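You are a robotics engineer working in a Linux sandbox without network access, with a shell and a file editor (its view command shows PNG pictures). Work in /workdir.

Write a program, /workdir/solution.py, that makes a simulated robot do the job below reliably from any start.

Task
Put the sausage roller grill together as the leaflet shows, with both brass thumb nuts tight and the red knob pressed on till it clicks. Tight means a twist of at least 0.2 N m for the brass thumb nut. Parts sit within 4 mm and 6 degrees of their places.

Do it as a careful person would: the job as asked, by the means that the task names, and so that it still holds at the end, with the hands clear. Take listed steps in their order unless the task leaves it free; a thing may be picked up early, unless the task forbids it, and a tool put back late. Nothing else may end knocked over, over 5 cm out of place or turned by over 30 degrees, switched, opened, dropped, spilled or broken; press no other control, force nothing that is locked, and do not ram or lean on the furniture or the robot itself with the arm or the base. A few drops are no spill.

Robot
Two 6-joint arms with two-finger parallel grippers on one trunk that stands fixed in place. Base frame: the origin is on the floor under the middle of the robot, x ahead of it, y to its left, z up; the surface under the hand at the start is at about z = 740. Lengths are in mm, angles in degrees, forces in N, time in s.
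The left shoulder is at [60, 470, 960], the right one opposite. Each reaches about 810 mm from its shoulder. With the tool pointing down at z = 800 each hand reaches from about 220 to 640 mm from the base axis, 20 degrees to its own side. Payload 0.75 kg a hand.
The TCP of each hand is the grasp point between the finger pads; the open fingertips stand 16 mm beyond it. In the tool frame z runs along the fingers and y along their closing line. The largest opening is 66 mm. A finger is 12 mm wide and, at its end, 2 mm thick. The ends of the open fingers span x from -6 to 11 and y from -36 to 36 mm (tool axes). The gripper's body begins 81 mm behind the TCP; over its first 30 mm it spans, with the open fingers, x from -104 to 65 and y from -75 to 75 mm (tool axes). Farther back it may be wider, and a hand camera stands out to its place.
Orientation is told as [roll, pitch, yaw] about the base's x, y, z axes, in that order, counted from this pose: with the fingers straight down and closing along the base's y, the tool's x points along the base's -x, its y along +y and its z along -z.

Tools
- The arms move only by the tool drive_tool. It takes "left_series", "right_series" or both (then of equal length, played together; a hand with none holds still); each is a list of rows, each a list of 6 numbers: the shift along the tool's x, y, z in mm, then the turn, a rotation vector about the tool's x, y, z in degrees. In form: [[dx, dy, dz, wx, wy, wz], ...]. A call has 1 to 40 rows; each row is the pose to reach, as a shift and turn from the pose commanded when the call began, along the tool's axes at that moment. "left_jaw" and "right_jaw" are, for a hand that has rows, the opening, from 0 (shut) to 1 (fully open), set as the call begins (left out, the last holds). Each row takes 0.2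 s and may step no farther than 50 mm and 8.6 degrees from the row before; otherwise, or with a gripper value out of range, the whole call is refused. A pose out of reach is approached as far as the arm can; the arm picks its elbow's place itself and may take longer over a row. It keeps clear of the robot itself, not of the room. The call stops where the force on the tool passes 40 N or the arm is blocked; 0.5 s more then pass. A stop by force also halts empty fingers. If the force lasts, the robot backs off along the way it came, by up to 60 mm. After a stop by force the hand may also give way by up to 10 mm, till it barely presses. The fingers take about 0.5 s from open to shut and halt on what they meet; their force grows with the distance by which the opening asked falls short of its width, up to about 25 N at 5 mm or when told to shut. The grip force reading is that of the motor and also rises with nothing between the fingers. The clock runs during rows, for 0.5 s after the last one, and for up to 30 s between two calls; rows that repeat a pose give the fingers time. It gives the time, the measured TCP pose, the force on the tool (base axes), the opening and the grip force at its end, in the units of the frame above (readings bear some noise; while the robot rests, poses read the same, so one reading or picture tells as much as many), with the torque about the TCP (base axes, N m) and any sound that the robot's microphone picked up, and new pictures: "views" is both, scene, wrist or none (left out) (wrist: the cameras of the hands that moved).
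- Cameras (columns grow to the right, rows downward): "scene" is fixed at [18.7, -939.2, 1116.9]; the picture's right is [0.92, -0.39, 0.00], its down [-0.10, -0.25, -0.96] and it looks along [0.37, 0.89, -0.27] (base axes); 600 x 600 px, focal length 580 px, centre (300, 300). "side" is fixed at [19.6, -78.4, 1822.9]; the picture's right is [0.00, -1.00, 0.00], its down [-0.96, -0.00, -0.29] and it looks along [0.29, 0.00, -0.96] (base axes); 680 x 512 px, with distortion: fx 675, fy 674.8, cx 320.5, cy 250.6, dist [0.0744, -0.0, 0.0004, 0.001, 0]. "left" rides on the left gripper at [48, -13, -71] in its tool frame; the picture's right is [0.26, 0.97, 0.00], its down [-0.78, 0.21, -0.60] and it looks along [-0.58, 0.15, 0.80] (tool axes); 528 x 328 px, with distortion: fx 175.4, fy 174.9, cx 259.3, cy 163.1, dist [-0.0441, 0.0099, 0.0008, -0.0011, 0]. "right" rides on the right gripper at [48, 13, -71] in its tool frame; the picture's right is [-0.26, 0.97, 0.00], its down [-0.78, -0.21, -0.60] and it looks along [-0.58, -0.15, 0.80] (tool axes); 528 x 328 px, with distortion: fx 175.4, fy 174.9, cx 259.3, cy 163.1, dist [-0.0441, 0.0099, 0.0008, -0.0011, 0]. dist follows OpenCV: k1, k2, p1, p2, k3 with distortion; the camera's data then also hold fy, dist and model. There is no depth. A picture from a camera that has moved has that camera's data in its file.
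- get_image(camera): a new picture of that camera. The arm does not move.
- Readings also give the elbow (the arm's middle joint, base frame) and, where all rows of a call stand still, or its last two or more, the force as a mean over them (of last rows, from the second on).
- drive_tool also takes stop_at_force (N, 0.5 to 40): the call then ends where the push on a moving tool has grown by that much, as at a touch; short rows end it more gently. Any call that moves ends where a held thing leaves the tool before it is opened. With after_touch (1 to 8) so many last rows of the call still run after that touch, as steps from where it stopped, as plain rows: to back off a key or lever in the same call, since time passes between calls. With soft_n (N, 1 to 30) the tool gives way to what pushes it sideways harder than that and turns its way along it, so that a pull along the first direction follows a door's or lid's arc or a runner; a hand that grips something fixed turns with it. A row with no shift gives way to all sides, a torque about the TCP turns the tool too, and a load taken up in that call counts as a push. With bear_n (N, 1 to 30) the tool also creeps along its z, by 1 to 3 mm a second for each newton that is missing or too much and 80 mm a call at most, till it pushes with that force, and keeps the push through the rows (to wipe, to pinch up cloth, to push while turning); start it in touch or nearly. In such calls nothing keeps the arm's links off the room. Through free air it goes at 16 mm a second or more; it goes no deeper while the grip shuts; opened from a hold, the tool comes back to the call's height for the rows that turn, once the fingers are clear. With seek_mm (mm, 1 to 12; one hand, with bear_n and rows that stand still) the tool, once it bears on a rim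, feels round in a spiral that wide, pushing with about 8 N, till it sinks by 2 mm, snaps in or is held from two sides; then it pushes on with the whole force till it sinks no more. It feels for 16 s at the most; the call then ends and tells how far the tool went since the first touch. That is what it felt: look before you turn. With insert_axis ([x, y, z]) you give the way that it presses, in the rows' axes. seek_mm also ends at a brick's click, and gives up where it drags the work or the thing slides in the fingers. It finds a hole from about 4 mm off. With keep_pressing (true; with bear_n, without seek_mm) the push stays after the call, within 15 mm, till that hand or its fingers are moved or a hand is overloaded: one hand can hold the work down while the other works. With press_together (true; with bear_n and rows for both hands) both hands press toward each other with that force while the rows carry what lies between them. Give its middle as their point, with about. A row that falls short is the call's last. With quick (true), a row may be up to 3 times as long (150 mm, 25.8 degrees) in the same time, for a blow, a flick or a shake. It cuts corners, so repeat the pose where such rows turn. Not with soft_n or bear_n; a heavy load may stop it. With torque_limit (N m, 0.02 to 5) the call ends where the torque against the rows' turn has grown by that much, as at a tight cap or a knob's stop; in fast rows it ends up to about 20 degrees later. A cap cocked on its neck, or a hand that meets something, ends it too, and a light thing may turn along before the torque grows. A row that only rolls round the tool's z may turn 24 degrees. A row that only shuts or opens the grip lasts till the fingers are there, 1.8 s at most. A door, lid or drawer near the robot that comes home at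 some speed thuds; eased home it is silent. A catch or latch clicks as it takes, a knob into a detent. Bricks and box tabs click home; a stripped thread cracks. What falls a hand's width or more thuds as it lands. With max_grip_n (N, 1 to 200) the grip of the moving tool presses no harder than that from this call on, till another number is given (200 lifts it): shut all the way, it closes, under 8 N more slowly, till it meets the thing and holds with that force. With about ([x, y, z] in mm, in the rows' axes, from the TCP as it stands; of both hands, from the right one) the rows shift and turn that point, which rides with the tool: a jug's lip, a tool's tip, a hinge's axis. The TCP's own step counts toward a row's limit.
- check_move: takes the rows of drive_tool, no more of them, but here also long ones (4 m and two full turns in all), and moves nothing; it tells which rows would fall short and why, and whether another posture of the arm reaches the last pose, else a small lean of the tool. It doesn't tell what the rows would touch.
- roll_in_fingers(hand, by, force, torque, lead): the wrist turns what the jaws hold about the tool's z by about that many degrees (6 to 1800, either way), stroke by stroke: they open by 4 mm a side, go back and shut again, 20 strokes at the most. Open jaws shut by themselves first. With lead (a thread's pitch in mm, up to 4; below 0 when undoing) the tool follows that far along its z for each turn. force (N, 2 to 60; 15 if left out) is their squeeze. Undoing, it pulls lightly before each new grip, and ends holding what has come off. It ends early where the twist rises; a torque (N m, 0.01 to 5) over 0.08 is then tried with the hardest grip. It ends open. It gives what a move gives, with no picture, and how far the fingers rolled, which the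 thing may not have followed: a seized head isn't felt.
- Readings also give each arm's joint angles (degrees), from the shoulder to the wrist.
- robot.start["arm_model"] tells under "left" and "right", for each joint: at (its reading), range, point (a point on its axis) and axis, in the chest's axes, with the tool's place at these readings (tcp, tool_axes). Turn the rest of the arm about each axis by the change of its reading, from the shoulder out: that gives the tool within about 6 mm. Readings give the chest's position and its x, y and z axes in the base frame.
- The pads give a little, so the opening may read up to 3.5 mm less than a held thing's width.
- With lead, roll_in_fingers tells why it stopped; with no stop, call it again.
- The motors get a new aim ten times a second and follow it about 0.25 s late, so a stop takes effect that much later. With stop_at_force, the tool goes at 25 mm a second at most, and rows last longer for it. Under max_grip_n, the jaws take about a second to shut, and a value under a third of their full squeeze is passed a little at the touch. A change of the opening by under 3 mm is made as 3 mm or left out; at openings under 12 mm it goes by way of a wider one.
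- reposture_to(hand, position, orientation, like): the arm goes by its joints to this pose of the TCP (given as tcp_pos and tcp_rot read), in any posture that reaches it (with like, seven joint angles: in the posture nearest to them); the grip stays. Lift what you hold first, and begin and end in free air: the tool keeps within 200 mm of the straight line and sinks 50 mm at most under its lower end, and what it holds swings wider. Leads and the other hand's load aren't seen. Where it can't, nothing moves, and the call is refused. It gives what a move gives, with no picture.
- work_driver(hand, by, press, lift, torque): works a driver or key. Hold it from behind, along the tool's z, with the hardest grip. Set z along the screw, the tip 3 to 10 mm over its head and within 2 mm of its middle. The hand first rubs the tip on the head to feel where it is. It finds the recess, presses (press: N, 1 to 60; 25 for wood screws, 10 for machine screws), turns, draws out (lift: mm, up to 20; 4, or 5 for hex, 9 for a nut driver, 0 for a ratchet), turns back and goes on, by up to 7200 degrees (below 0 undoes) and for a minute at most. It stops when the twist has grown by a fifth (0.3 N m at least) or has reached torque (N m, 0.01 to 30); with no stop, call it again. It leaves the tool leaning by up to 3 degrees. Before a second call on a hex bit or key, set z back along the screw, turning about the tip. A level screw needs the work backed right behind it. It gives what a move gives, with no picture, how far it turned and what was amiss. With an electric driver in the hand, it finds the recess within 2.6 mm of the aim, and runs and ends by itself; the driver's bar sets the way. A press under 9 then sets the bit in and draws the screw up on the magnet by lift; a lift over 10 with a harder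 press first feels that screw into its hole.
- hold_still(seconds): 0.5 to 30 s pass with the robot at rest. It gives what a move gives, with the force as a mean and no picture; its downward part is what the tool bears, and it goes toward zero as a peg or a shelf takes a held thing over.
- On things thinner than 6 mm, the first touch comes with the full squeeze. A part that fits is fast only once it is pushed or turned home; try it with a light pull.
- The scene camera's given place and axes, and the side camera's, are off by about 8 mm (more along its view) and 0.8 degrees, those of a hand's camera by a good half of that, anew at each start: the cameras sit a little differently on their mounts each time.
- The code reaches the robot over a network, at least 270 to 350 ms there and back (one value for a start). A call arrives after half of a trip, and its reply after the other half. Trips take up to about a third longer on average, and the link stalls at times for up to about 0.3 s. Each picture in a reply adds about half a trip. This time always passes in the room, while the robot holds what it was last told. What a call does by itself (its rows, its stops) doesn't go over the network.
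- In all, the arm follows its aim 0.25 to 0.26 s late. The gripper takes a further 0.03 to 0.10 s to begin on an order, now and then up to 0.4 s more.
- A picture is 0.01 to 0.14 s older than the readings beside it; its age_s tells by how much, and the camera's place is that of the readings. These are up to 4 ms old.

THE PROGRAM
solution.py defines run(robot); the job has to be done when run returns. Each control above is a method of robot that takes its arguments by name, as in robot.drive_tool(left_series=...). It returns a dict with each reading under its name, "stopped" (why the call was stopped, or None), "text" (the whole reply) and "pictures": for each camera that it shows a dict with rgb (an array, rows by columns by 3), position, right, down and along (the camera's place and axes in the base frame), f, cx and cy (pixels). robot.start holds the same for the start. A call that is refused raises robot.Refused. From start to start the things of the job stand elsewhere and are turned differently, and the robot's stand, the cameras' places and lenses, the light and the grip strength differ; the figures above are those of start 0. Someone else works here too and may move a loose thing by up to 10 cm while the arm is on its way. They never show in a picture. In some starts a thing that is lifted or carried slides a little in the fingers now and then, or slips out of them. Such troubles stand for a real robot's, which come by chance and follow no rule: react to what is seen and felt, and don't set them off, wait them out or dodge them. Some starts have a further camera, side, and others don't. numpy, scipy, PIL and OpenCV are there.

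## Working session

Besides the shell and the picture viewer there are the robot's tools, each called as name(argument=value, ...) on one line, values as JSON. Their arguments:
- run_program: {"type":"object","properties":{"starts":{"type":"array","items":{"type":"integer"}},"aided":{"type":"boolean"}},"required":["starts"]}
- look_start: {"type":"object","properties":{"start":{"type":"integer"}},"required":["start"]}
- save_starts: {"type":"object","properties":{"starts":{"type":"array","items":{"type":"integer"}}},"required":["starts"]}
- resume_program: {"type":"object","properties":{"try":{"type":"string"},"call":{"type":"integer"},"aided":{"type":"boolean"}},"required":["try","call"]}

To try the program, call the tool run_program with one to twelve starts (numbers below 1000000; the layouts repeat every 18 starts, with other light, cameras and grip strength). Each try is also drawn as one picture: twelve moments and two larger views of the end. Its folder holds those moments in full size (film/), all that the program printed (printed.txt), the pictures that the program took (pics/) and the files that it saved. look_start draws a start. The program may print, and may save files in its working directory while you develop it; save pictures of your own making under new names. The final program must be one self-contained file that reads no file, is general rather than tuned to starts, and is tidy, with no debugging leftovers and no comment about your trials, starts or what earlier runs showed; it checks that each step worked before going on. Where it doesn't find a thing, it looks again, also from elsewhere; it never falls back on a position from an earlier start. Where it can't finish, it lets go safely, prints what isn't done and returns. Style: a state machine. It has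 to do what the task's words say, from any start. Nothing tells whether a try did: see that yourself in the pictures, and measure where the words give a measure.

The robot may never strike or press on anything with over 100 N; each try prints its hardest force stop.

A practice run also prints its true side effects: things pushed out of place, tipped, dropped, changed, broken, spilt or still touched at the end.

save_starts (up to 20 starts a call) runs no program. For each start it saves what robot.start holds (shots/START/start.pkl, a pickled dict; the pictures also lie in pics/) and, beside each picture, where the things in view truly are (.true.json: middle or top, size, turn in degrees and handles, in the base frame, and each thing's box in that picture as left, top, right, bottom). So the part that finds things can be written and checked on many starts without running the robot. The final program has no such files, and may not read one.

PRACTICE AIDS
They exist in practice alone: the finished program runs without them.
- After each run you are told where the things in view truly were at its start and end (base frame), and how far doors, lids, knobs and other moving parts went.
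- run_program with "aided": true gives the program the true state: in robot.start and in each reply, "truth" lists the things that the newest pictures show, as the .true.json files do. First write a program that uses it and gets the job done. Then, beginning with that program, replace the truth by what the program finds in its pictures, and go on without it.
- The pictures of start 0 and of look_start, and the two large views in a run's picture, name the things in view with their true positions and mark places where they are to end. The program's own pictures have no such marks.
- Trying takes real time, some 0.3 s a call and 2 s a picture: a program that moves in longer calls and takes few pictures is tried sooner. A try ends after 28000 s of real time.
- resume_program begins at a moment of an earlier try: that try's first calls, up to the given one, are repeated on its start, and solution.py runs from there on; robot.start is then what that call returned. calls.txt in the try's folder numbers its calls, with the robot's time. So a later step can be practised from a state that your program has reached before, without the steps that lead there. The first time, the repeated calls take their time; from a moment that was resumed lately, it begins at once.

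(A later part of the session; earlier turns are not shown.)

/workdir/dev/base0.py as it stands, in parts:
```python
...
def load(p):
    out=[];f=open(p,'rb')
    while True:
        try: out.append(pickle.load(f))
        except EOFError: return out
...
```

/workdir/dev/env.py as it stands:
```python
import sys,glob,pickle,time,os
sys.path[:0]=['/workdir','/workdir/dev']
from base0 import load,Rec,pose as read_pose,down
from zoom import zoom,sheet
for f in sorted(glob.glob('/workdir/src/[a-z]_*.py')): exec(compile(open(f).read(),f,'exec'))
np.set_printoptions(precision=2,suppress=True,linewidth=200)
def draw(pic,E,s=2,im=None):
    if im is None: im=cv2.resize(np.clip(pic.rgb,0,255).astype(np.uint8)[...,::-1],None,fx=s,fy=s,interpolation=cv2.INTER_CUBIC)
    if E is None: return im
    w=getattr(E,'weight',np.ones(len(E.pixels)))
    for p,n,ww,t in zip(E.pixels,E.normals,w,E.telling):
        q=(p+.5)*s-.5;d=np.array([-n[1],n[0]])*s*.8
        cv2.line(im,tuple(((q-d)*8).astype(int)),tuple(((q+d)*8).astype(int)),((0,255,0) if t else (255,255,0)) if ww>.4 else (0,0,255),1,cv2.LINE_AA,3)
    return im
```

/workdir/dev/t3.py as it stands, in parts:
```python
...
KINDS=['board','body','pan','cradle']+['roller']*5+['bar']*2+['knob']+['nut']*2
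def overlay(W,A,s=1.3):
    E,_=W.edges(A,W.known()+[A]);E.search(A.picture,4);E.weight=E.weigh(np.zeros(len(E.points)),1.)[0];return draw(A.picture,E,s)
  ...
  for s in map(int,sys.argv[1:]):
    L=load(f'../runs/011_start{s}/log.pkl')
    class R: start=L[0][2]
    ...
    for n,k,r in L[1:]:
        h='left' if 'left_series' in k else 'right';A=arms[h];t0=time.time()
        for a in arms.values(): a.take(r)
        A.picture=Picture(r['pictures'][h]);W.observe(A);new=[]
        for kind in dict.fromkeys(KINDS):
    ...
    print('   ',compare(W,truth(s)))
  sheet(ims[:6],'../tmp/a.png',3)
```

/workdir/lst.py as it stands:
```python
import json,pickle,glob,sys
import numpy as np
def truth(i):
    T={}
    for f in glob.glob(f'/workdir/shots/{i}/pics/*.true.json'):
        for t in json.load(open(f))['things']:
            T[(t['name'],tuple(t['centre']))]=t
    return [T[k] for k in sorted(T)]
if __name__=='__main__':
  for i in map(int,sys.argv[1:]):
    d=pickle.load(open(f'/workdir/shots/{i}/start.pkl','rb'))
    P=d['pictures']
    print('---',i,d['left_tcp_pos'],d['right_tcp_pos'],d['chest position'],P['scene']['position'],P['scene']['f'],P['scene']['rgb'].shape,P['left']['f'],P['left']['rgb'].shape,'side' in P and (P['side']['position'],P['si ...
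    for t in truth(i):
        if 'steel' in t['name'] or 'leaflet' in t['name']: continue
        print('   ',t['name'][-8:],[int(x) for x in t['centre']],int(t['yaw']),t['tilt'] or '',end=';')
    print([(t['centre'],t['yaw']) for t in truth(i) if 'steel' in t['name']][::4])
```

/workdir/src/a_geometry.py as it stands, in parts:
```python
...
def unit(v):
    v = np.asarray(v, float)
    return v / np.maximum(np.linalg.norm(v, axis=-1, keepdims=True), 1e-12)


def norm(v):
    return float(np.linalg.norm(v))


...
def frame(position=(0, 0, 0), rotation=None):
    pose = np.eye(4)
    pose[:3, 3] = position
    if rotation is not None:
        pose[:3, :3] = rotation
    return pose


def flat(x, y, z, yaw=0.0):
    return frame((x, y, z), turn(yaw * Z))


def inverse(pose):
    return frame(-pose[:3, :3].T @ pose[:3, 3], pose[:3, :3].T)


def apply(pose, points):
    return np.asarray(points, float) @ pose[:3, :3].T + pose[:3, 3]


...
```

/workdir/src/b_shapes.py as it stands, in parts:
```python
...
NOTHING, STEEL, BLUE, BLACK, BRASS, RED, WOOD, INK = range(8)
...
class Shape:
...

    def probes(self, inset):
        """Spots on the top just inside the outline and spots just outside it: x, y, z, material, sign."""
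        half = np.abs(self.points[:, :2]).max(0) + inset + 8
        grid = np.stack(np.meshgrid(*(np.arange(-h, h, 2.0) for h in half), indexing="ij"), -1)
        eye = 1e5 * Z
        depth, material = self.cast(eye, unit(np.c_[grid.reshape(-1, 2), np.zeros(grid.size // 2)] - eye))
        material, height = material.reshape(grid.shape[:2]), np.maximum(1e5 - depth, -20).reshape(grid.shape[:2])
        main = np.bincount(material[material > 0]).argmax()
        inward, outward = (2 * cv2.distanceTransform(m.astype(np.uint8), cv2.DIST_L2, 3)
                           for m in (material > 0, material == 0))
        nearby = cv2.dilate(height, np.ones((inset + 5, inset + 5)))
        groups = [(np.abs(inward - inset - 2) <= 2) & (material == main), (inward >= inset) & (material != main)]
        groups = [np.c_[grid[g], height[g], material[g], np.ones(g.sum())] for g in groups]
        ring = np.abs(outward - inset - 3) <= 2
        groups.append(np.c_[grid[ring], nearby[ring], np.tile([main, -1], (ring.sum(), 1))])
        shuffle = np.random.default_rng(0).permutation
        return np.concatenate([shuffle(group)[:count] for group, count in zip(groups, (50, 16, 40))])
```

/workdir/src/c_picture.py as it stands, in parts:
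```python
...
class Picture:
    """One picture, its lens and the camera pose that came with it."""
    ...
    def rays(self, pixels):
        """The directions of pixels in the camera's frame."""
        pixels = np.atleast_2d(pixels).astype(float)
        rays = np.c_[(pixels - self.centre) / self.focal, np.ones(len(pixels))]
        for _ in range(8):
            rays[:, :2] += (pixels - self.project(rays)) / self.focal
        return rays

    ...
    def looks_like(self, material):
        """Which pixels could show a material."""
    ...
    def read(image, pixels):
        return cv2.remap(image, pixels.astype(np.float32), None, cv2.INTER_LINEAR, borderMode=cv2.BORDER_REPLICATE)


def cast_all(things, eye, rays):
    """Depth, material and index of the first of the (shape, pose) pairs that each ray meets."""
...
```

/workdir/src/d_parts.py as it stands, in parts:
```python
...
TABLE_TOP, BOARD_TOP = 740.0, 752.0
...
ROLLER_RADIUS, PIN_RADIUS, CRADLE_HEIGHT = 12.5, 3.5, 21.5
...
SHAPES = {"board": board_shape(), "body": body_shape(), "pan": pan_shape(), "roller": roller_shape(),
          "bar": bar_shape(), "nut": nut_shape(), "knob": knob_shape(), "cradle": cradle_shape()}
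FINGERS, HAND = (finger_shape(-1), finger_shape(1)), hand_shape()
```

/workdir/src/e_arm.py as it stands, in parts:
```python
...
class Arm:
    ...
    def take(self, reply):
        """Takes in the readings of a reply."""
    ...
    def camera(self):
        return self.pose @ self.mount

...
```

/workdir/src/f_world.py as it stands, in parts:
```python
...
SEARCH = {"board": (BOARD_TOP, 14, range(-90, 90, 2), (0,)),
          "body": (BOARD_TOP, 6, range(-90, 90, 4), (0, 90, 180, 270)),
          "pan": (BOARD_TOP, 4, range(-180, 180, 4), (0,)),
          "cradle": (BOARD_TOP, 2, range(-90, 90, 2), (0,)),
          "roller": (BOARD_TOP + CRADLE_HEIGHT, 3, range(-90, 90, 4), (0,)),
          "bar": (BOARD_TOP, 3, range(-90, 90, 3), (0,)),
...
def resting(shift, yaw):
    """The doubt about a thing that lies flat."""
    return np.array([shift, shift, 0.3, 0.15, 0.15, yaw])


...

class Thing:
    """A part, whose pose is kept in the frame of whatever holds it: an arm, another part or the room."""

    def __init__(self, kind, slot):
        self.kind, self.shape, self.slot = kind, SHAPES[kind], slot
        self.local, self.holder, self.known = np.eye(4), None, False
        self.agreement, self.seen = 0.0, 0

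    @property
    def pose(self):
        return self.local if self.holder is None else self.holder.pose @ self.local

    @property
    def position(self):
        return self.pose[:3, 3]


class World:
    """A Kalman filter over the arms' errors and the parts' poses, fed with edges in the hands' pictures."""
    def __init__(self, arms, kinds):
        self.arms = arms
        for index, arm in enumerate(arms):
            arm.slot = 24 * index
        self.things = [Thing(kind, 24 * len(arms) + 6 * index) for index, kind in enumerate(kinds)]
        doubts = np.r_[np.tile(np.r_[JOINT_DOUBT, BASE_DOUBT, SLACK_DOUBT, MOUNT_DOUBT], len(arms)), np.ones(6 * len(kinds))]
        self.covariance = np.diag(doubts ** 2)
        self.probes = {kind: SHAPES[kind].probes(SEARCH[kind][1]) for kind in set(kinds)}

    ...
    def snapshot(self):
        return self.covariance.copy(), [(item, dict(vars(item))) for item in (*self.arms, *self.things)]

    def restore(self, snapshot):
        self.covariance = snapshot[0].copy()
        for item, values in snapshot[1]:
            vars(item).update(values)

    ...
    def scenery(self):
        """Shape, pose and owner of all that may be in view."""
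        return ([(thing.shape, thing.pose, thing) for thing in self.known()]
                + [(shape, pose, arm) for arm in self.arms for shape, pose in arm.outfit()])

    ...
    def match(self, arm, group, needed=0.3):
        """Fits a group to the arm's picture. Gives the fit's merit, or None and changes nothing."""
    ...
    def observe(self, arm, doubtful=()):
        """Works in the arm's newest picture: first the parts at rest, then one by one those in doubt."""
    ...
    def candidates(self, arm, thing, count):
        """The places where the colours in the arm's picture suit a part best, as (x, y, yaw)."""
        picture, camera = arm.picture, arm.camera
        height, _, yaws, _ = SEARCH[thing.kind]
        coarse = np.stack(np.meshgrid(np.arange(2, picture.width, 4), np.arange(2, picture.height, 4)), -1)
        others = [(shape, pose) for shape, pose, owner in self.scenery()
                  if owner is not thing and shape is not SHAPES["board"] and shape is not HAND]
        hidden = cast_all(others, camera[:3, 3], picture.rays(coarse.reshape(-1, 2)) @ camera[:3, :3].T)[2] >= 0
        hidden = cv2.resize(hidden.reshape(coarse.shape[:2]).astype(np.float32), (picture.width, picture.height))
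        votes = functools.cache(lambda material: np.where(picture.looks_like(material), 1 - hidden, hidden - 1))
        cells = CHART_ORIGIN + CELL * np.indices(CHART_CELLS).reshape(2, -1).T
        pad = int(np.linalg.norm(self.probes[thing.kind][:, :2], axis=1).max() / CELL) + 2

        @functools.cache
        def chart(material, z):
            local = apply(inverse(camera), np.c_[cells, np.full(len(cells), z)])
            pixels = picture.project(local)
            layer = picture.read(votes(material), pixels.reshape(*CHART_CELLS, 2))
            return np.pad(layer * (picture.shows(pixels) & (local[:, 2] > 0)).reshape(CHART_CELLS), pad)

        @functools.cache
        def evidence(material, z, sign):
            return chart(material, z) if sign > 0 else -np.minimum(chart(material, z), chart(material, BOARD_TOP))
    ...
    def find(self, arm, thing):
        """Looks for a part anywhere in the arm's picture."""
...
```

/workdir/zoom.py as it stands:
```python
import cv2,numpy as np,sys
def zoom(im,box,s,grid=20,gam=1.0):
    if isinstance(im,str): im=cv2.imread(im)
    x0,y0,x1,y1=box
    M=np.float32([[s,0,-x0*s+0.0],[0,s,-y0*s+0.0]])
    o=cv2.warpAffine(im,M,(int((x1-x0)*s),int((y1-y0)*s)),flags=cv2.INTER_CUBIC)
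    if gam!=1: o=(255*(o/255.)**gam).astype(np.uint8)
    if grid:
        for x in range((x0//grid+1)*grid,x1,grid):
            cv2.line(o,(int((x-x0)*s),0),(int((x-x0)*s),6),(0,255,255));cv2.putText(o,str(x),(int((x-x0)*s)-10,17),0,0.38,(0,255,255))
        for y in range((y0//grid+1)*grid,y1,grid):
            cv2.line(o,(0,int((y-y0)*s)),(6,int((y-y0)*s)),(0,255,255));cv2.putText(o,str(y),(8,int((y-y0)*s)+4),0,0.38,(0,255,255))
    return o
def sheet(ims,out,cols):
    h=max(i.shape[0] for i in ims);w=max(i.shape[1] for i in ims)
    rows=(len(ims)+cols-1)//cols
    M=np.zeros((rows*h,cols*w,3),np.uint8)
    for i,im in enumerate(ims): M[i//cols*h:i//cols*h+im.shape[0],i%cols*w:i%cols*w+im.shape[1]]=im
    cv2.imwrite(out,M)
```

run_program(starts=[0,7,10,17])

```text
start 0: the program ran to its end; ended at 14 s after 6 calls; force stops 0; side effects: none; picture: runs/011_start0/film.png
truly, at the start (base frame, mm): roller grill body middle [412.0, -67.0, 818.0], turned 167.0 degrees; grease pan middle [448.0, -295.0, 762.0], turned -90.0 degrees; steel roller middle [295.0, 215.0, 774.0], turned -90.0 degrees; steel roller middle [353.0, 215.0, 774.0], turned -90.0 degrees; steel roller middle [411.0, 215.0, 774.0], turned -90.0 degrees; steel roller middle [469.0, 215.0, 774.0], turned -90.0 degrees; steel roller middle [527.0, 215.0, 774.0], turned -90.0 degrees; black keeper bar middle [450.0, -412.0, 757.0], turned -90.0 degrees; black keeper bar middle [450.0, -462.0, 757.0], turned -90.0 degrees; brass thumb nut middle [266.0, -227.0, 760.0], turned -48.0 degrees; brass thumb nut middle [272.0, -346.0, 760.0], turned 149.0 degrees; red heat knob middle [293.0, -439.0, 763.0], turned -131.0 degrees; roller cradle middle [410.0, 215.0, 764.0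], turned -90.0 degrees; blue prep board middle [410.0, -60.0, 746.0], turned -90.0 degrees; roller grill leaflet middle [692.0, -14.0, 873.0], turned -88.0 degrees
truly, at the end (base frame, mm): roller grill body middle [412.0, -67.0, 818.0], turned 167.0 degrees; grease pan middle [448.0, -295.0, 762.0], turned -90.0 degrees; steel roller middle [295.0, 215.0, 774.0], turned -90.0 degrees; steel roller middle [353.0, 215.0, 774.0], turned -90.0 degrees; steel roller middle [411.0, 215.0, 774.0], turned -90.0 degrees; steel roller middle [469.0, 215.0, 774.0], turned -90.0 degrees; steel roller middle [527.0, 215.0, 774.0], turned -90.0 degrees; black keeper bar middle [450.0, -412.0, 757.0], turned -90.0 degrees; black keeper bar middle [450.0, -462.0, 757.0], turned -90.0 degrees; brass thumb nut middle [266.0, -227.0, 760.0], turned -48.0 degrees; brass thumb nut middle [272.0, -346.0, 760.0], turned 149.0 degrees; red heat knob middle [293.0, -439.0, 763.0], turned -131.0 degrees; roller cradle middle [410.0, 215.0, 764.0], turned -90.0 degrees; blue prep board middle [410.0, -60.0, 746.0], turned -90.0 degrees; roller grill leaflet middle [692.0, -14.0, 873.0], turned -88.0 degrees

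start 7: the program ran to its end; ended at 14 s after 6 calls; force stops 0; side effects: none; picture: runs/011_start7/film.png
truly, at the start (base frame, mm): roller grill body middle [520.0, -61.0, 818.0], turned -90.0 degrees; grease pan middle [548.0, -295.0, 762.0], turned -90.0 degrees; steel roller middle [395.0, 215.0, 774.0], turned -90.0 degrees; steel roller middle [453.0, 215.0, 774.0], turned -90.0 degrees; steel roller middle [511.0, 215.0, 774.0], turned -90.0 degrees; steel roller middle [569.0, 215.0, 774.0], turned -90.0 degrees; steel roller middle [627.0, 215.0, 774.0], turned -90.0 degrees; black keeper bar middle [550.0, -412.0, 757.0], turned -90.0 degrees; black keeper bar middle [560.0, -458.0, 757.0], turned -100.0 degrees; brass thumb nut middle [384.0, -515.0, 754.0], turned -1.0 degrees; brass thumb nut middle [400.0, -335.0, 760.0], turned -63.0 degrees; red heat knob middle [412.0, -413.0, 763.0], turned 171.0 degrees; roller cradle middle [510.0, 215.0, 764.0], turned -90.0 degrees; blue prep board middle [510.0, -60.0, 746.0], turned -90.0 degrees
truly, at the end (base frame, mm): roller grill body middle [520.0, -61.0, 818.0], turned -90.0 degrees; grease pan middle [548.0, -295.0, 762.0], turned -90.0 degrees; steel roller middle [395.0, 215.0, 774.0], turned -90.0 degrees; steel roller middle [453.0, 215.0, 774.0], turned -90.0 degrees; steel roller middle [511.0, 215.0, 774.0], turned -90.0 degrees; steel roller middle [569.0, 215.0, 774.0], turned -90.0 degrees; steel roller middle [627.0, 215.0, 774.0], turned -90.0 degrees; black keeper bar middle [550.0, -412.0, 757.0], turned -90.0 degrees; black keeper bar middle [560.0, -458.0, 757.0], turned -100.0 degrees; brass thumb nut middle [384.0, -515.0, 754.0], turned -1.0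 degrees; brass thumb nut middle [400.0, -335.0, 760.0], turned -63.0 degrees; red heat knob middle [412.0, -413.0, 763.0], turned 171.0 degrees; roller cradle middle [510.0, 215.0, 764.0], turned -90.0 degrees; blue prep board middle [510.0, -60.0, 746.0], turned -90.0 degrees

start 10: the program ran to its end; ended at 14 s after 6 calls; force stops 0; side effects: none; picture: runs/011_start10/film.png
truly, at the start (base frame, mm): roller grill body middle [533.0, -95.0, 818.0], turned 80.0 degrees; grease pan middle [549.0, -346.0, 762.0], turned -90.0 degrees; steel roller middle [392.0, 163.0, 774.0], turned -90.0 degrees; steel roller middle [450.0, 163.0, 774.0], turned -90.0 degrees; steel roller middle [508.0, 164.0, 774.0], turned -90.0 degrees; steel roller middle [566.0, 164.0, 774.0], turned -90.0 degrees; steel roller middle [624.0, 165.0, 774.0], turned -90.0 degrees; black keeper bar middle [552.0, -463.0, 757.0], turned -90.0 degrees; black keeper bar middle [553.0, -513.0, 757.0], turned -90.0 degrees; brass thumb nut middle [381.0, 9.0, 760.0], turned 5.0 degrees; brass thumb nut middle [405.0, -506.0, 760.0], turned -64.0 degrees; red heat knob middle [390.0, -377.0, 763.0], turned 43.0 degrees; blue prep board middle [509.0, -111.0, 746.0], turned -90.0 degrees; roller cradle middle [507.0, 164.0, 764.0], turned -90.0 degrees
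truly, at the end (base frame, mm): roller grill body middle [533.0, -95.0, 818.0], turned 80.0 degrees; grease pan middle [549.0, -346.0, 762.0], turned -90.0 degrees; steel roller middle [392.0, 163.0, 774.0], turned -90.0 degrees; steel roller middle [450.0, 163.0, 774.0], turned -90.0 degrees; steel roller middle [508.0, 164.0, 774.0], turned -90.0 degrees; steel roller middle [566.0, 164.0, 774.0], turned -90.0 degrees; steel roller middle [624.0, 165.0, 774.0], turned -90.0 degrees; black keeper bar middle [552.0, -463.0, 757.0], turned -90.0 degrees; black keeper bar middle [553.0, -513.0, 757.0], turned -90.0 degrees; brass thumb nut middle [381.0, 9.0, 760.0], turned 5.0 degrees; brass thumb nut middle [405.0, -506.0, 760.0], turned -64.0 degrees; red heat knob middle [390.0, -377.0, 763.0], turned 43.0 degrees; roller cradle middle [507.0, 164.0, 764.0], turned -90.0 degrees; blue prep board middle [509.0, -111.0, 746.0], turned -90.0 degrees

start 17: the program ran to its end; ended at 13 s after 6 calls; force stops 0; side effects: none; picture: runs/011_start17/film.png
truly, at the start (base frame, mm): roller grill body middle [457.0, 62.0, 818.0], turned -91.0 degrees; grease pan middle [483.0, -173.0, 762.0], turned -91.0 degrees; steel roller middle [335.0, 339.0, 774.0], turned -91.0 degrees; steel roller middle [393.0, 339.0, 774.0], turned -91.0 degrees; steel roller middle [451.0, 338.0, 774.0], turned -91.0 degrees; steel roller middle [509.0, 337.0, 774.0], turned -91.0 degrees; steel roller middle [567.0, 336.0, 774.0], turned -91.0 degrees; black keeper bar middle [507.0, -289.0, 757.0], turned 91.0 degrees; black keeper bar middle [482.0, -340.0, 757.0], turned -91.0 degrees; brass thumb nut middle [311.0, -13.0, 760.0], turned -92.0 degrees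; brass thumb nut middle [338.0, -283.0, 760.0], turned 130.0 degrees; red heat knob middle [335.0, -344.0, 763.0], turned -62.0 degrees; blue prep board middle [447.0, 63.0, 746.0], turned -91.0 degrees; roller cradle middle [451.0, 338.0, 764.0], turned -91.0 degrees
truly, at the end (base frame, mm): roller grill body middle [457.0, 62.0, 818.0], turned -91.0 degrees; grease pan middle [483.0, -173.0, 762.0], turned -91.0 degrees; steel roller middle [335.0, 339.0, 774.0], turned -91.0 degrees; steel roller middle [393.0, 339.0, 774.0], turned -91.0 degrees; steel roller middle [451.0, 338.0, 774.0], turned -91.0 degrees; steel roller middle [509.0, 337.0, 774.0], turned -91.0 degrees; steel roller middle [567.0, 336.0, 774.0], turned -91.0 degrees; black keeper bar middle [507.0, -289.0, 757.0], turned 91.0 degrees; black keeper bar middle [482.0, -340.0, 757.0], turned -91.0 degrees; brass thumb nut middle [311.0, -13.0, 760.0], turned -92.0 degrees; brass thumb nut middle [338.0, -283.0, 760.0], turned 130.0 degrees; red heat knob middle [335.0, -344.0, 763.0], turned -62.0 degrees; roller cradle middle [451.0, 338.0, 764.0], turned -91.0 degrees; blue prep board middle [447.0, 63.0, 746.0], turned -91.0 degrees
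```

```bash
cd /workdir/dev; export OMP_NUM_THREADS=1 OPENBLAS_NUM_THREADS=1; sed -i 's/010_start/011_start/' t3.py; python3 t3.py 10 0 7 17
```

```text
10 l 1.8 bo0.73 pa0.69 nu0.68 nu0.67
10 r 1.3 ba0.81 ba0.77 kn0.81
10 r 0.9 cr0.51
10 r 0.9
10 r 0.7
10 l 0.9
     body:? pan:-25.8,495.4,90 cradle:-42.7,-20.7,-1 roller:? roller:? roller:? roller:? roller:? bar:0.5,-45.0,-3 bar:0.0,10.3,-2 knob:-4.7,-24.7,0 nut:0.7,-3.6,0 nut:0.7,-3.4,0
0 l 1.7 bo0.54 pa0.49
0 r 1.5 bo0.74 ro0.53 ro0.60 ba0.75 ba0.74 kn0.80
0 r 0.4
0 r 0.5
0 r 0.4
0 l 0.7 cr0.62 ro0.76
     body:-1.6,4.3,1 pan:-18.1,521.0,-91 cradle:11.2,2.8,-2 roller:-18.2,-707.2,-90 roller:5.4,157.8,-90 roller:5.4,-0.3,-0 roller:? roller:? nut:? nut:?
7 l 2.0 bo0.77 pa0.59 cr0.59 ba0.51
7 r 1.2 kn0.72 nu0.66
7 r 0.9 ba0.72
7 r 0.6 nu0.69
7 r 0.9
7 l 1.0
     body:? pan:-23.0,520.5,-90 roller:? roller:? roller:? roller:? roller:? bar:-25.5,799.0,0
17 l 2.0 bo0.77 bo0.51 pa0.63 cr0.67 ro0.62 nu0.71 nu0.71
17 r 0.7 ba0.58 kn0.77
17 r 0.5
17 r 0.6 ro0.52 ba0.68
17 r 0.2
17 l 0.4 ro0.56
     pan:-18.5,501.3,90 roller:0.2,-663.6,86 roller:-11.2,-715.7,90 roller:2.1,15.9,-0 roller:? roller:? bar:-18.5,-0.8,-0 bar:-244.5,-71.2,-89 knob:-3.3,0.4,0
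```

View /workdir/tmp/a.png

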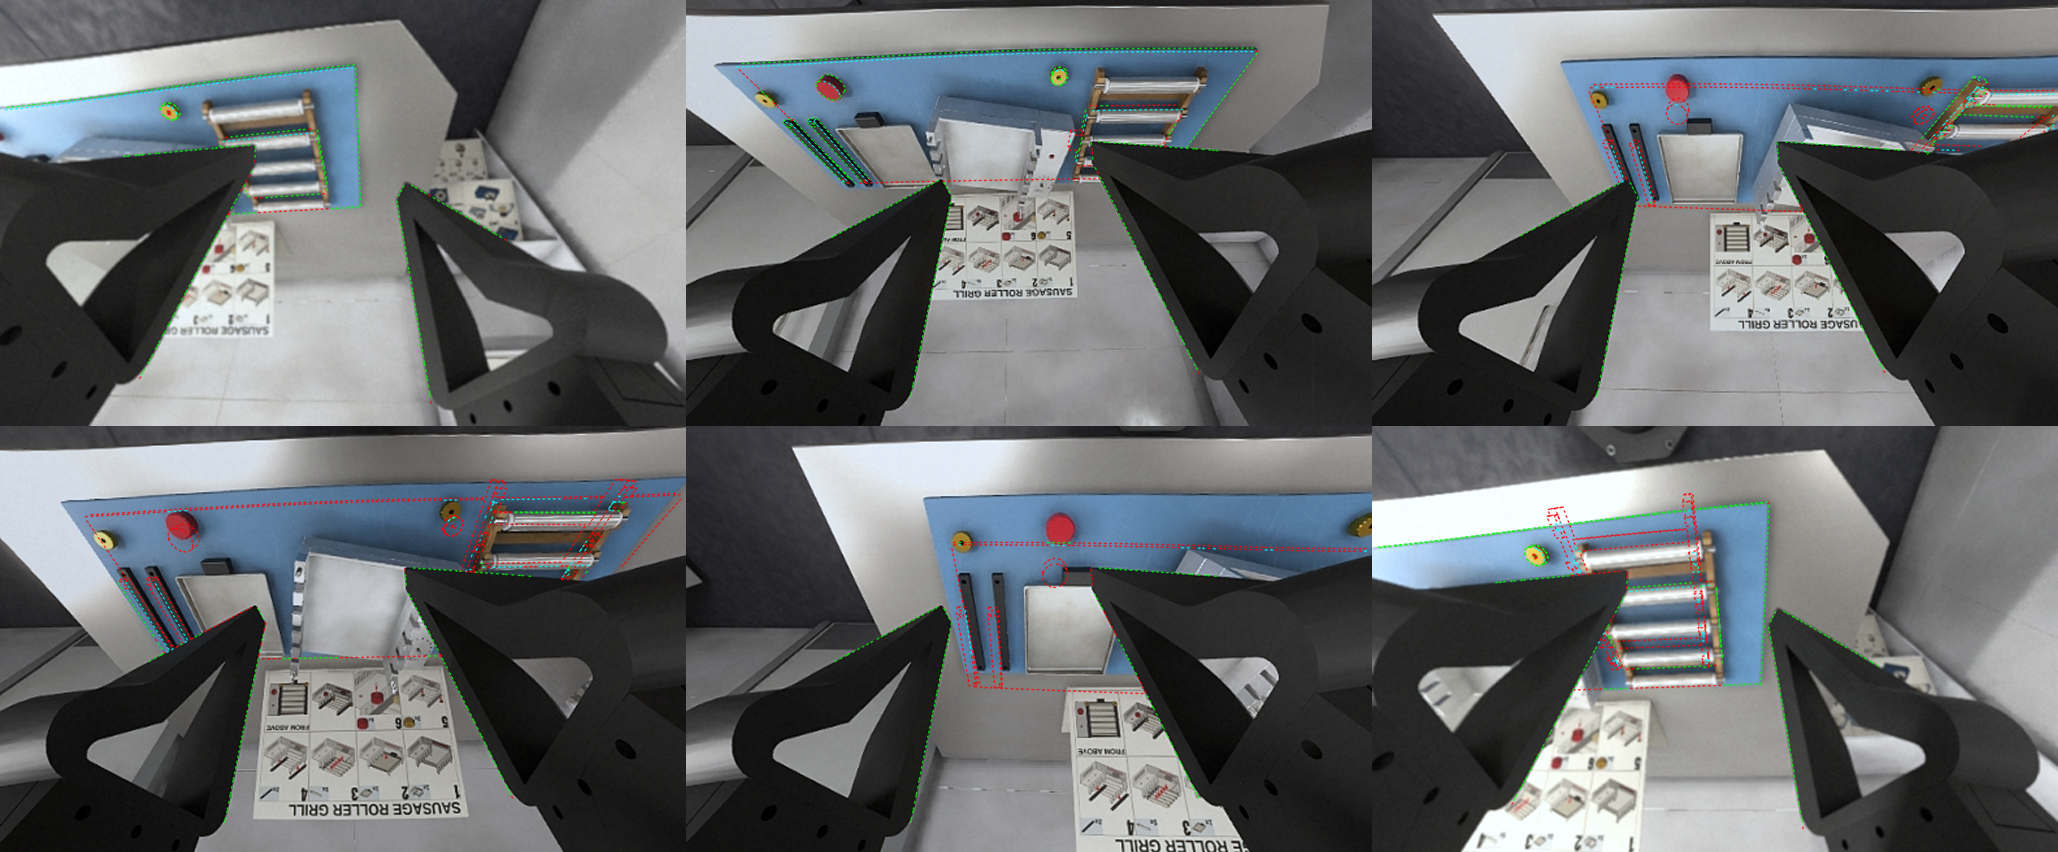

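```bash
cd /workdir/dev; export OMP_NUM_THREADS=1 OPENBLAS_NUM_THREADS=1
cat > t4.py <<'E'
from t3 import *
ims=[]
for s in map(int,sys.argv[1:]):
    L=load(f'../runs/011_start{s}/log.pkl');tr=truth(s)
    class R: start=L[0][2]
    arms={h:Arm(R,h) for h in('left','right')};W=World(list(arms.values()),KINDS);B=W.all('board')[0]
    for i in (2,3,4,1,6):
        n,k,r=L[i];h='left' if 'left_series' in k else 'right';A=arms[h];t0=time.time()
        for a in arms.values(): a.take(r)
        A.picture=Picture(r['pictures'][h]);W.observe(A)
        if not B.known: W.find(A,B)
        tb=[t for t in tr if 'board' in t['name']][0];M=flat(*tb['centre'][:2],752,tb['yaw']+90)@inverse(B.pose)
        o=f'{s} {h[0]} B{B.agreement:.2f}'
        for kind in ('cradle','body','pan','bar','knob','nut'):
            t=W.all(kind)[0];o+=f' | {kind[:2]}';snap=W.snapshot()
            for sc,x,y,yaw in W.candidates(A,t,3 if kind in('bar','nut') else 2):
                if sc<.2: continue
                p=apply(M,(x,y,752));d=min(norm(c['centre'][:2]-p[:2]) for c in tr if kind in c['name']);ag=[]
                for ex in SEARCH[kind][3]:
                    W.put(t,flat(x,y,752,yaw+ex),resting(3+SEARCH[kind][1],3));m=W.match(A,[t],0);ag.append((m or -99,t.agreement));W.restore(snap)
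                o+=f" {'T' if d<25 else 'f'}{sc*100:.0f}/"+','.join(f'{a*100:.0f}' for m,a in sorted(ag)[::-1][:2])
        print(o)
        if i in (2,1): ims.append(overlay(W,A,1))
sheet(ims,'../tmp/a.png',4)
E
python3 t4.py 10 0 7 17
```

```text
10 r B0.68 | cr T36/31 f30/23 | bo f70/17,14 f64/20,19 | pa T74/60 f57/25 | ba T89/77 T88/80 f77/56 | kn T95/82 f35/80 | nu T97/64 T98/80 f29/0
10 r B0.74 | cr T36/53 f32/24 | bo f58/14,13 f59/51,25 | pa T79/68 f59/25 | ba T95/76 f76/55 f66/13 | kn T98/76 f29/16 | nu T96/79 T99/80 f29/0
10 r B0.76 | cr f37/61 T33/31 | bo f68/18,17 f59/19,20 | pa T74/74 f59/29 | ba T74/62 f78/11 f70/61 | kn T94/82 f30/0 | nu T94/66 T98/81 f31/0
10 l B0.73 | cr T20/27 | bo f63/18,24 f65/28,32 | pa f61/68 f57/19 | ba f80/32 f82/15 f73/19 | kn f28/0 f27/4 | nu T95/70 f30/3 f29/4
10 l B0.72 | cr T34/50 f28/26 | bo f66/34,29 f61/33,17 | pa f72/46 f61/69 | ba f72/27 f69/52 f56/40 | kn f33/0 f33/0 | nu T97/61 f35/10 f35/5
0 r B0.00 | cr f44/65 f35/38 | bo f67/22,21 f64/69,28 | pa f78/70 f60/52 | ba f87/75 f76/74 f79/40 | kn f92/38 f79/28 | nu f87/55 f33/0 f29/0
0 r B0.00 | cr f27/43 f27/38 | bo f61/29,21 f56/27,19 | pa f83/64 f61/28 | ba f89/70 f89/72 f76/67 | kn f59/81 f31/0 | nu f32/0 f29/0 f27/0
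0 r B0.52 | cr | bo f76/23,20 f53/18,9 | pa f83/64 f46/42 | ba f87/72 f78/72 f72/46 | kn f50/66 f27/16 | nu f29/0 f27/0
0 l B0.10 | cr | bo f27/23,15 f26/28,21 | pa f38/32 f36/19 | ba f53/15 f51/42 f49/14 | kn f32/6 f31/0 | nu f33/0 f33/0 f29/0
0 l B0.08 | cr | bo f20/19,14 | pa f27/26 f22/34 | ba f40/26 f28/11 f26/16 | kn f32/4 f32/3 | nu f31/4 f31/4 f31/3
7 r B0.70 | cr T22/27 | bo f76/24,24 f72/19,19 | pa T76/62 f60/43 | ba f90/33 T81/61 f92/33 | kn T89/77 f29/66 | nu T96/65 T79/32 f30/0
7 r B0.75 | cr f26/25 f24/10 | bo f63/11,14 f59/24,19 | pa T78/59 f54/36 | ba T94/71 T81/63 f72/23 | kn T95/64 f35/17 | nu T98/75 T71/35 f38/0
7 r B0.74 | cr f40/44 T32/46 | bo f68/16,18 f62/20,16 | pa T69/69 f50/30 | ba f73/26 f83/24 f59/26 | kn T96/73 f32/0 | nu T97/69 T54/24 f33/0
7 l B0.76 | cr T27/26 f23/25 | bo f63/17,23 f60/12,15 | pa f62/57 f64/48 | ba f82/48 f83/50 f74/46 | kn f32/2 f30/0 | nu f30/0 f29/0 f28/4
7 l B0.76 | cr T45/56 f30/28 | bo f66/25,20 f61/30,23 | pa f67/65 f57/45 | ba f64/27 f67/46 f64/17 | kn f32/2 f32/18 | nu f31/0 f31/10 f30/1
17 r B0.72 | cr f35/43 T33/19 | bo f69/14,22 f66/31,21 | pa T82/66 f65/39 | ba T77/74 T83/75 f73/23 | kn T91/77 f31/0 | nu T96/71 T96/79 f31/0
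17 r B0.72 | cr | bo f58/25,21 f59/22,17 | pa T70/71 f57/12 | ba T92/78 T92/78 f84/23 | kn T100/73 f36/0 | nu T97/71 T99/79 f36/0
17 r B0.67 | cr f39/38 T32/41 | bo f65/27,17 f62/23,10 | pa T86/71 f50/31 | ba f78/14 f76/14 f69/29 | kn T95/72 f31/0 | nu T97/78 T93/79 f36/3
17 l B0.76 | cr T51/58 f24/31 | bo f72/33,27 T63/51,17 | pa T74/29 f75/63 | ba f81/35 f64/28 f69/32 | kn f36/4 f33/14 | nu T95/69 f35/2 f32/4
17 l B0.75 | cr T51/61 f31/27 | bo f64/30,22 f52/44,37 | pa f64/49 f62/60 | ba f71/64 f56/13 f65/30 | kn f33/2 f33/0 | nu T97/75 f32/0 f32/0
```

```bash
cd /workdir; python3 - <<'E'
s=open('src/b_shapes.py').read()
s=s[:s.index('\n    def probes(')]
open('src/b_shapes.py','w').write(s)
s=open('src/d_parts.py').read()
s=s.replace("FINGERS, HAND =","SEATS = [frame((1 + 58 * k, 0, CRADLE_HEIGHT)) for k in range(-2, 3)]\nFINGERS, HAND =")
open('src/d_parts.py','w').write(s)
s=open('src/f_world.py').read()
s=s.replace('''class Thing:''','''def probes(kind):
    """Spots on a part's top just inside its outline, and spots just outside it: x, y, z, material, sign."""
    things = [(SHAPES["roller"], seat) for seat in SEATS] if kind == "cradle" else [(SHAPES[kind], np.eye(4))]
    inset, eye = SEARCH[kind][1], 1e5 * Z
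    half = np.abs(SHAPES[kind].points[:, :2]).max(0) + inset + 12
    grid = np.stack(np.meshgrid(*(np.arange(-h, h, 2.0) for h in half), [0], indexing="ij"), -1)[:, :, 0]
    depth, material, _ = (a.reshape(grid.shape[:2]) for a in cast_all(things, eye, unit(grid.reshape(-1, 3) - eye)))
    height, main = np.maximum(1e5 - depth, -20), np.bincount(material[material > 0]).argmax()
    inward, outward = (2 * cv2.distanceTransform(m.astype(np.uint8), cv2.DIST_L2, 3) for m in (material > 0, material == 0))
    groups = [(np.abs(inward - inset - 2) <= 2) & (material == main), (inward >= inset) & (material != main)]
    groups = [np.c_[grid[g][:, :2], height[g], material[g], np.ones(g.sum())] for g in groups]
    ring, nearby = np.abs(outward - inset - 3) <= 2, cv2.dilate(height, np.ones((inset + 7, inset + 7)))
    groups.append(np.c_[grid[ring][:, :2], nearby[ring], np.tile([main, -1], (ring.sum(), 1))])
    shuffle = np.random.default_rng(0).permutation
    return np.concatenate([shuffle(group)[:count] for group, count in zip(groups, (60, 16, 60))])


class Thing:''')
s=s.replace("{kind: SHAPES[kind].probes(SEARCH[kind][1]) for kind in set(kinds)}","{kind: probes(kind) for kind in set(kinds)}")
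a=s.index('        coarse = np.stack');b=s.index('        cells = CHART')
s=s[:a]+'''        coarse = np.stack(np.meshgrid(np.arange(2, picture.width, 4), np.arange(2, picture.height, 4)), -1)
        scene = [(shape, pose) for shape, pose, owner in self.scenery() if owner is not thing and shape is not HAND]
        behind = cast_all(scene, camera[:3, 3], picture.rays(coarse.reshape(-1, 2)) @ camera[:3, :3].T)[1]

        @functools.cache
        def votes(material):
            telling = (behind == BLUE) | ((behind == NOTHING) & (material != STEEL))
            telling = cv2.resize(telling.reshape(coarse.shape[:2]).astype(np.float32), (picture.width, picture.height))
            return np.where(picture.looks_like(material), telling, -telling)

'''+s[b:]
s=s.replace('"cradle": (BOARD_TOP, 2, range(-90, 90, 2)','"cradle": (BOARD_TOP, 4, range(-90, 90, 3)')
open('src/f_world.py','w').write(s)
E
cd dev; export OMP_NUM_THREADS=1 OPENBLAS_NUM_THREADS=1; python3 t4.py 10 0 7 17 | cut -d'|' -f1-5
```

```text
10 r B0.68 | cr T57/54 f55/26 | bo f48/29,16 f48/37,33 | pa T76/59 f53/26 | ba T98/79 T98/79 f84/60 
10 r B0.73 | cr f40/9 f37/9 | bo f51/22,28 T47/50,25 | pa T86/68 f55/25 | ba T100/75 f85/56 f73/13 
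10 r B0.76 | cr f47/19 f45/11 | bo f46/38,23 f44/25,18 | pa T72/73 f54/29 | ba T86/60 f89/11 f77/58 
10 l B0.73 | cr T68/47 f64/26 | bo f56/28,31 f51/39,38 | pa f60/67 f57/47 | ba f82/33 f82/14 f74/21 
10 l B0.72 | cr T82/50 f81/25 | bo f52/19,16 f48/51,43 | pa f68/47 f64/64 | ba f78/25 f65/23 f53/14 
0 r B0.00 | cr | bo | pa | ba f88/73 f89/75 f81/40 
0 r B0.00 | cr | bo | pa | ba f90/70 f90/72 f76/52 
0 r B0.52 | cr f44/7 f42/8 | bo f55/20,19 f43/21,19 | pa f80/64 f52/60 | ba f98/72 f99/73 f87/53 
0 l B0.10 | cr f23/6 f23/7 | bo f25/24,20 f23/34,19 | pa f29/34 f31/20 | ba f54/15 f50/14 f40/8 
0 l B0.08 | cr | bo | pa | ba f33/26 f29/19 f27/13 
7 r B0.70 | cr f63/20 f63/21 | bo T61/48,19 T52/48,18 | pa T82/61 f68/44 | ba T83/54 f92/14 f87/34 
7 r B0.75 | cr T55/15 f52/19 | bo T52/41,24 f49/24,16 | pa T82/56 f49/20 | ba T91/64 T90/71 f88/32 
7 r B0.74 | cr f59/17 f55/16 | bo T58/51,26 f48/16,18 | pa T71/69 f49/30 | ba f80/26 f67/48 f67/46 
7 l B0.76 | cr T87/46 f77/47 | bo f50/40,33 f48/44,34 | pa f68/57 f62/48 | ba f71/50 f67/46 f64/20 
7 l B0.76 | cr T87/58 f83/27 | bo f51/24,20 f45/30,27 | pa f64/66 f67/47 | ba f67/28 f64/33 f70/51 
17 r B0.72 | cr f68/20 f63/20 | bo T62/45,43 f50/46,35 | pa T85/66 f65/38 | ba T97/76 T89/75 f84/55 
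17 r B0.72 | cr f43/4 f42/5 | bo T49/44,18 f49/22,20 | pa T76/71 f53/12 | ba T93/78 T91/80 f82/22 
17 r B0.67 | cr f57/23 f49/17 | bo T62/41,33 f57/40,29 | pa T89/71 f49/26 | ba f82/14 f77/52 f77/14 
17 l B0.76 | cr T90/58 f85/32 | bo T58/52,17 f57/31,26 | pa f70/63 T61/29 | ba f70/12 f74/8 f69/35 
17 l B0.75 | cr T77/63 f71/39 | bo T58/50,25 f53/28,21 | pa f64/49 f63/60 | ba f62/29 f70/64 f59/9 
```

View /workdir/tmp/a.png

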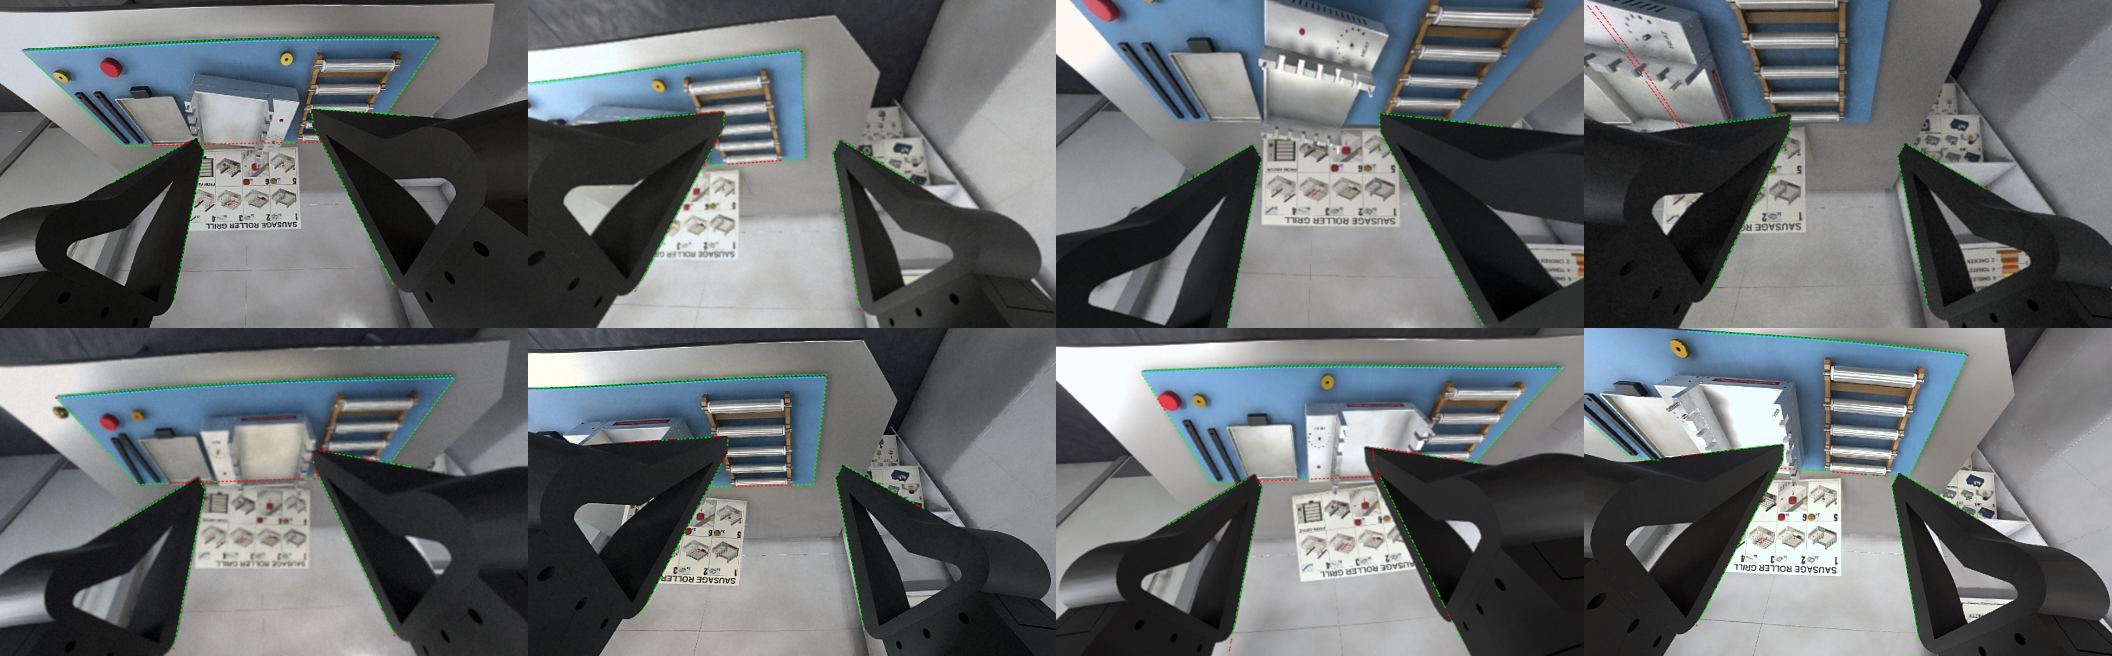

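```bash
cd /workdir/dev; export OMP_NUM_THREADS=1 OPENBLAS_NUM_THREADS=1; python3 - <<'E'
from env import *
ims=[]
for s in (10,0,7):
    L=load(f'../runs/011_start{s}/log.pkl')
    for i in (2,4):
        p=Picture(L[i][2]['pictures']['right']);lv=p.opponent[...,0];t=p.opponent[...,1]/(lv+15)/.25
        im=draw(p,None,1)[:200];v=np.dstack([np.clip(t*80,0,255)]*3).astype(np.uint8);v[p.looks_like(STEEL),2]=160
        ims+=[im,v[:200]]
sheet(ims,'../tmp/a.png',4)
E
```

```text
(no output)
```

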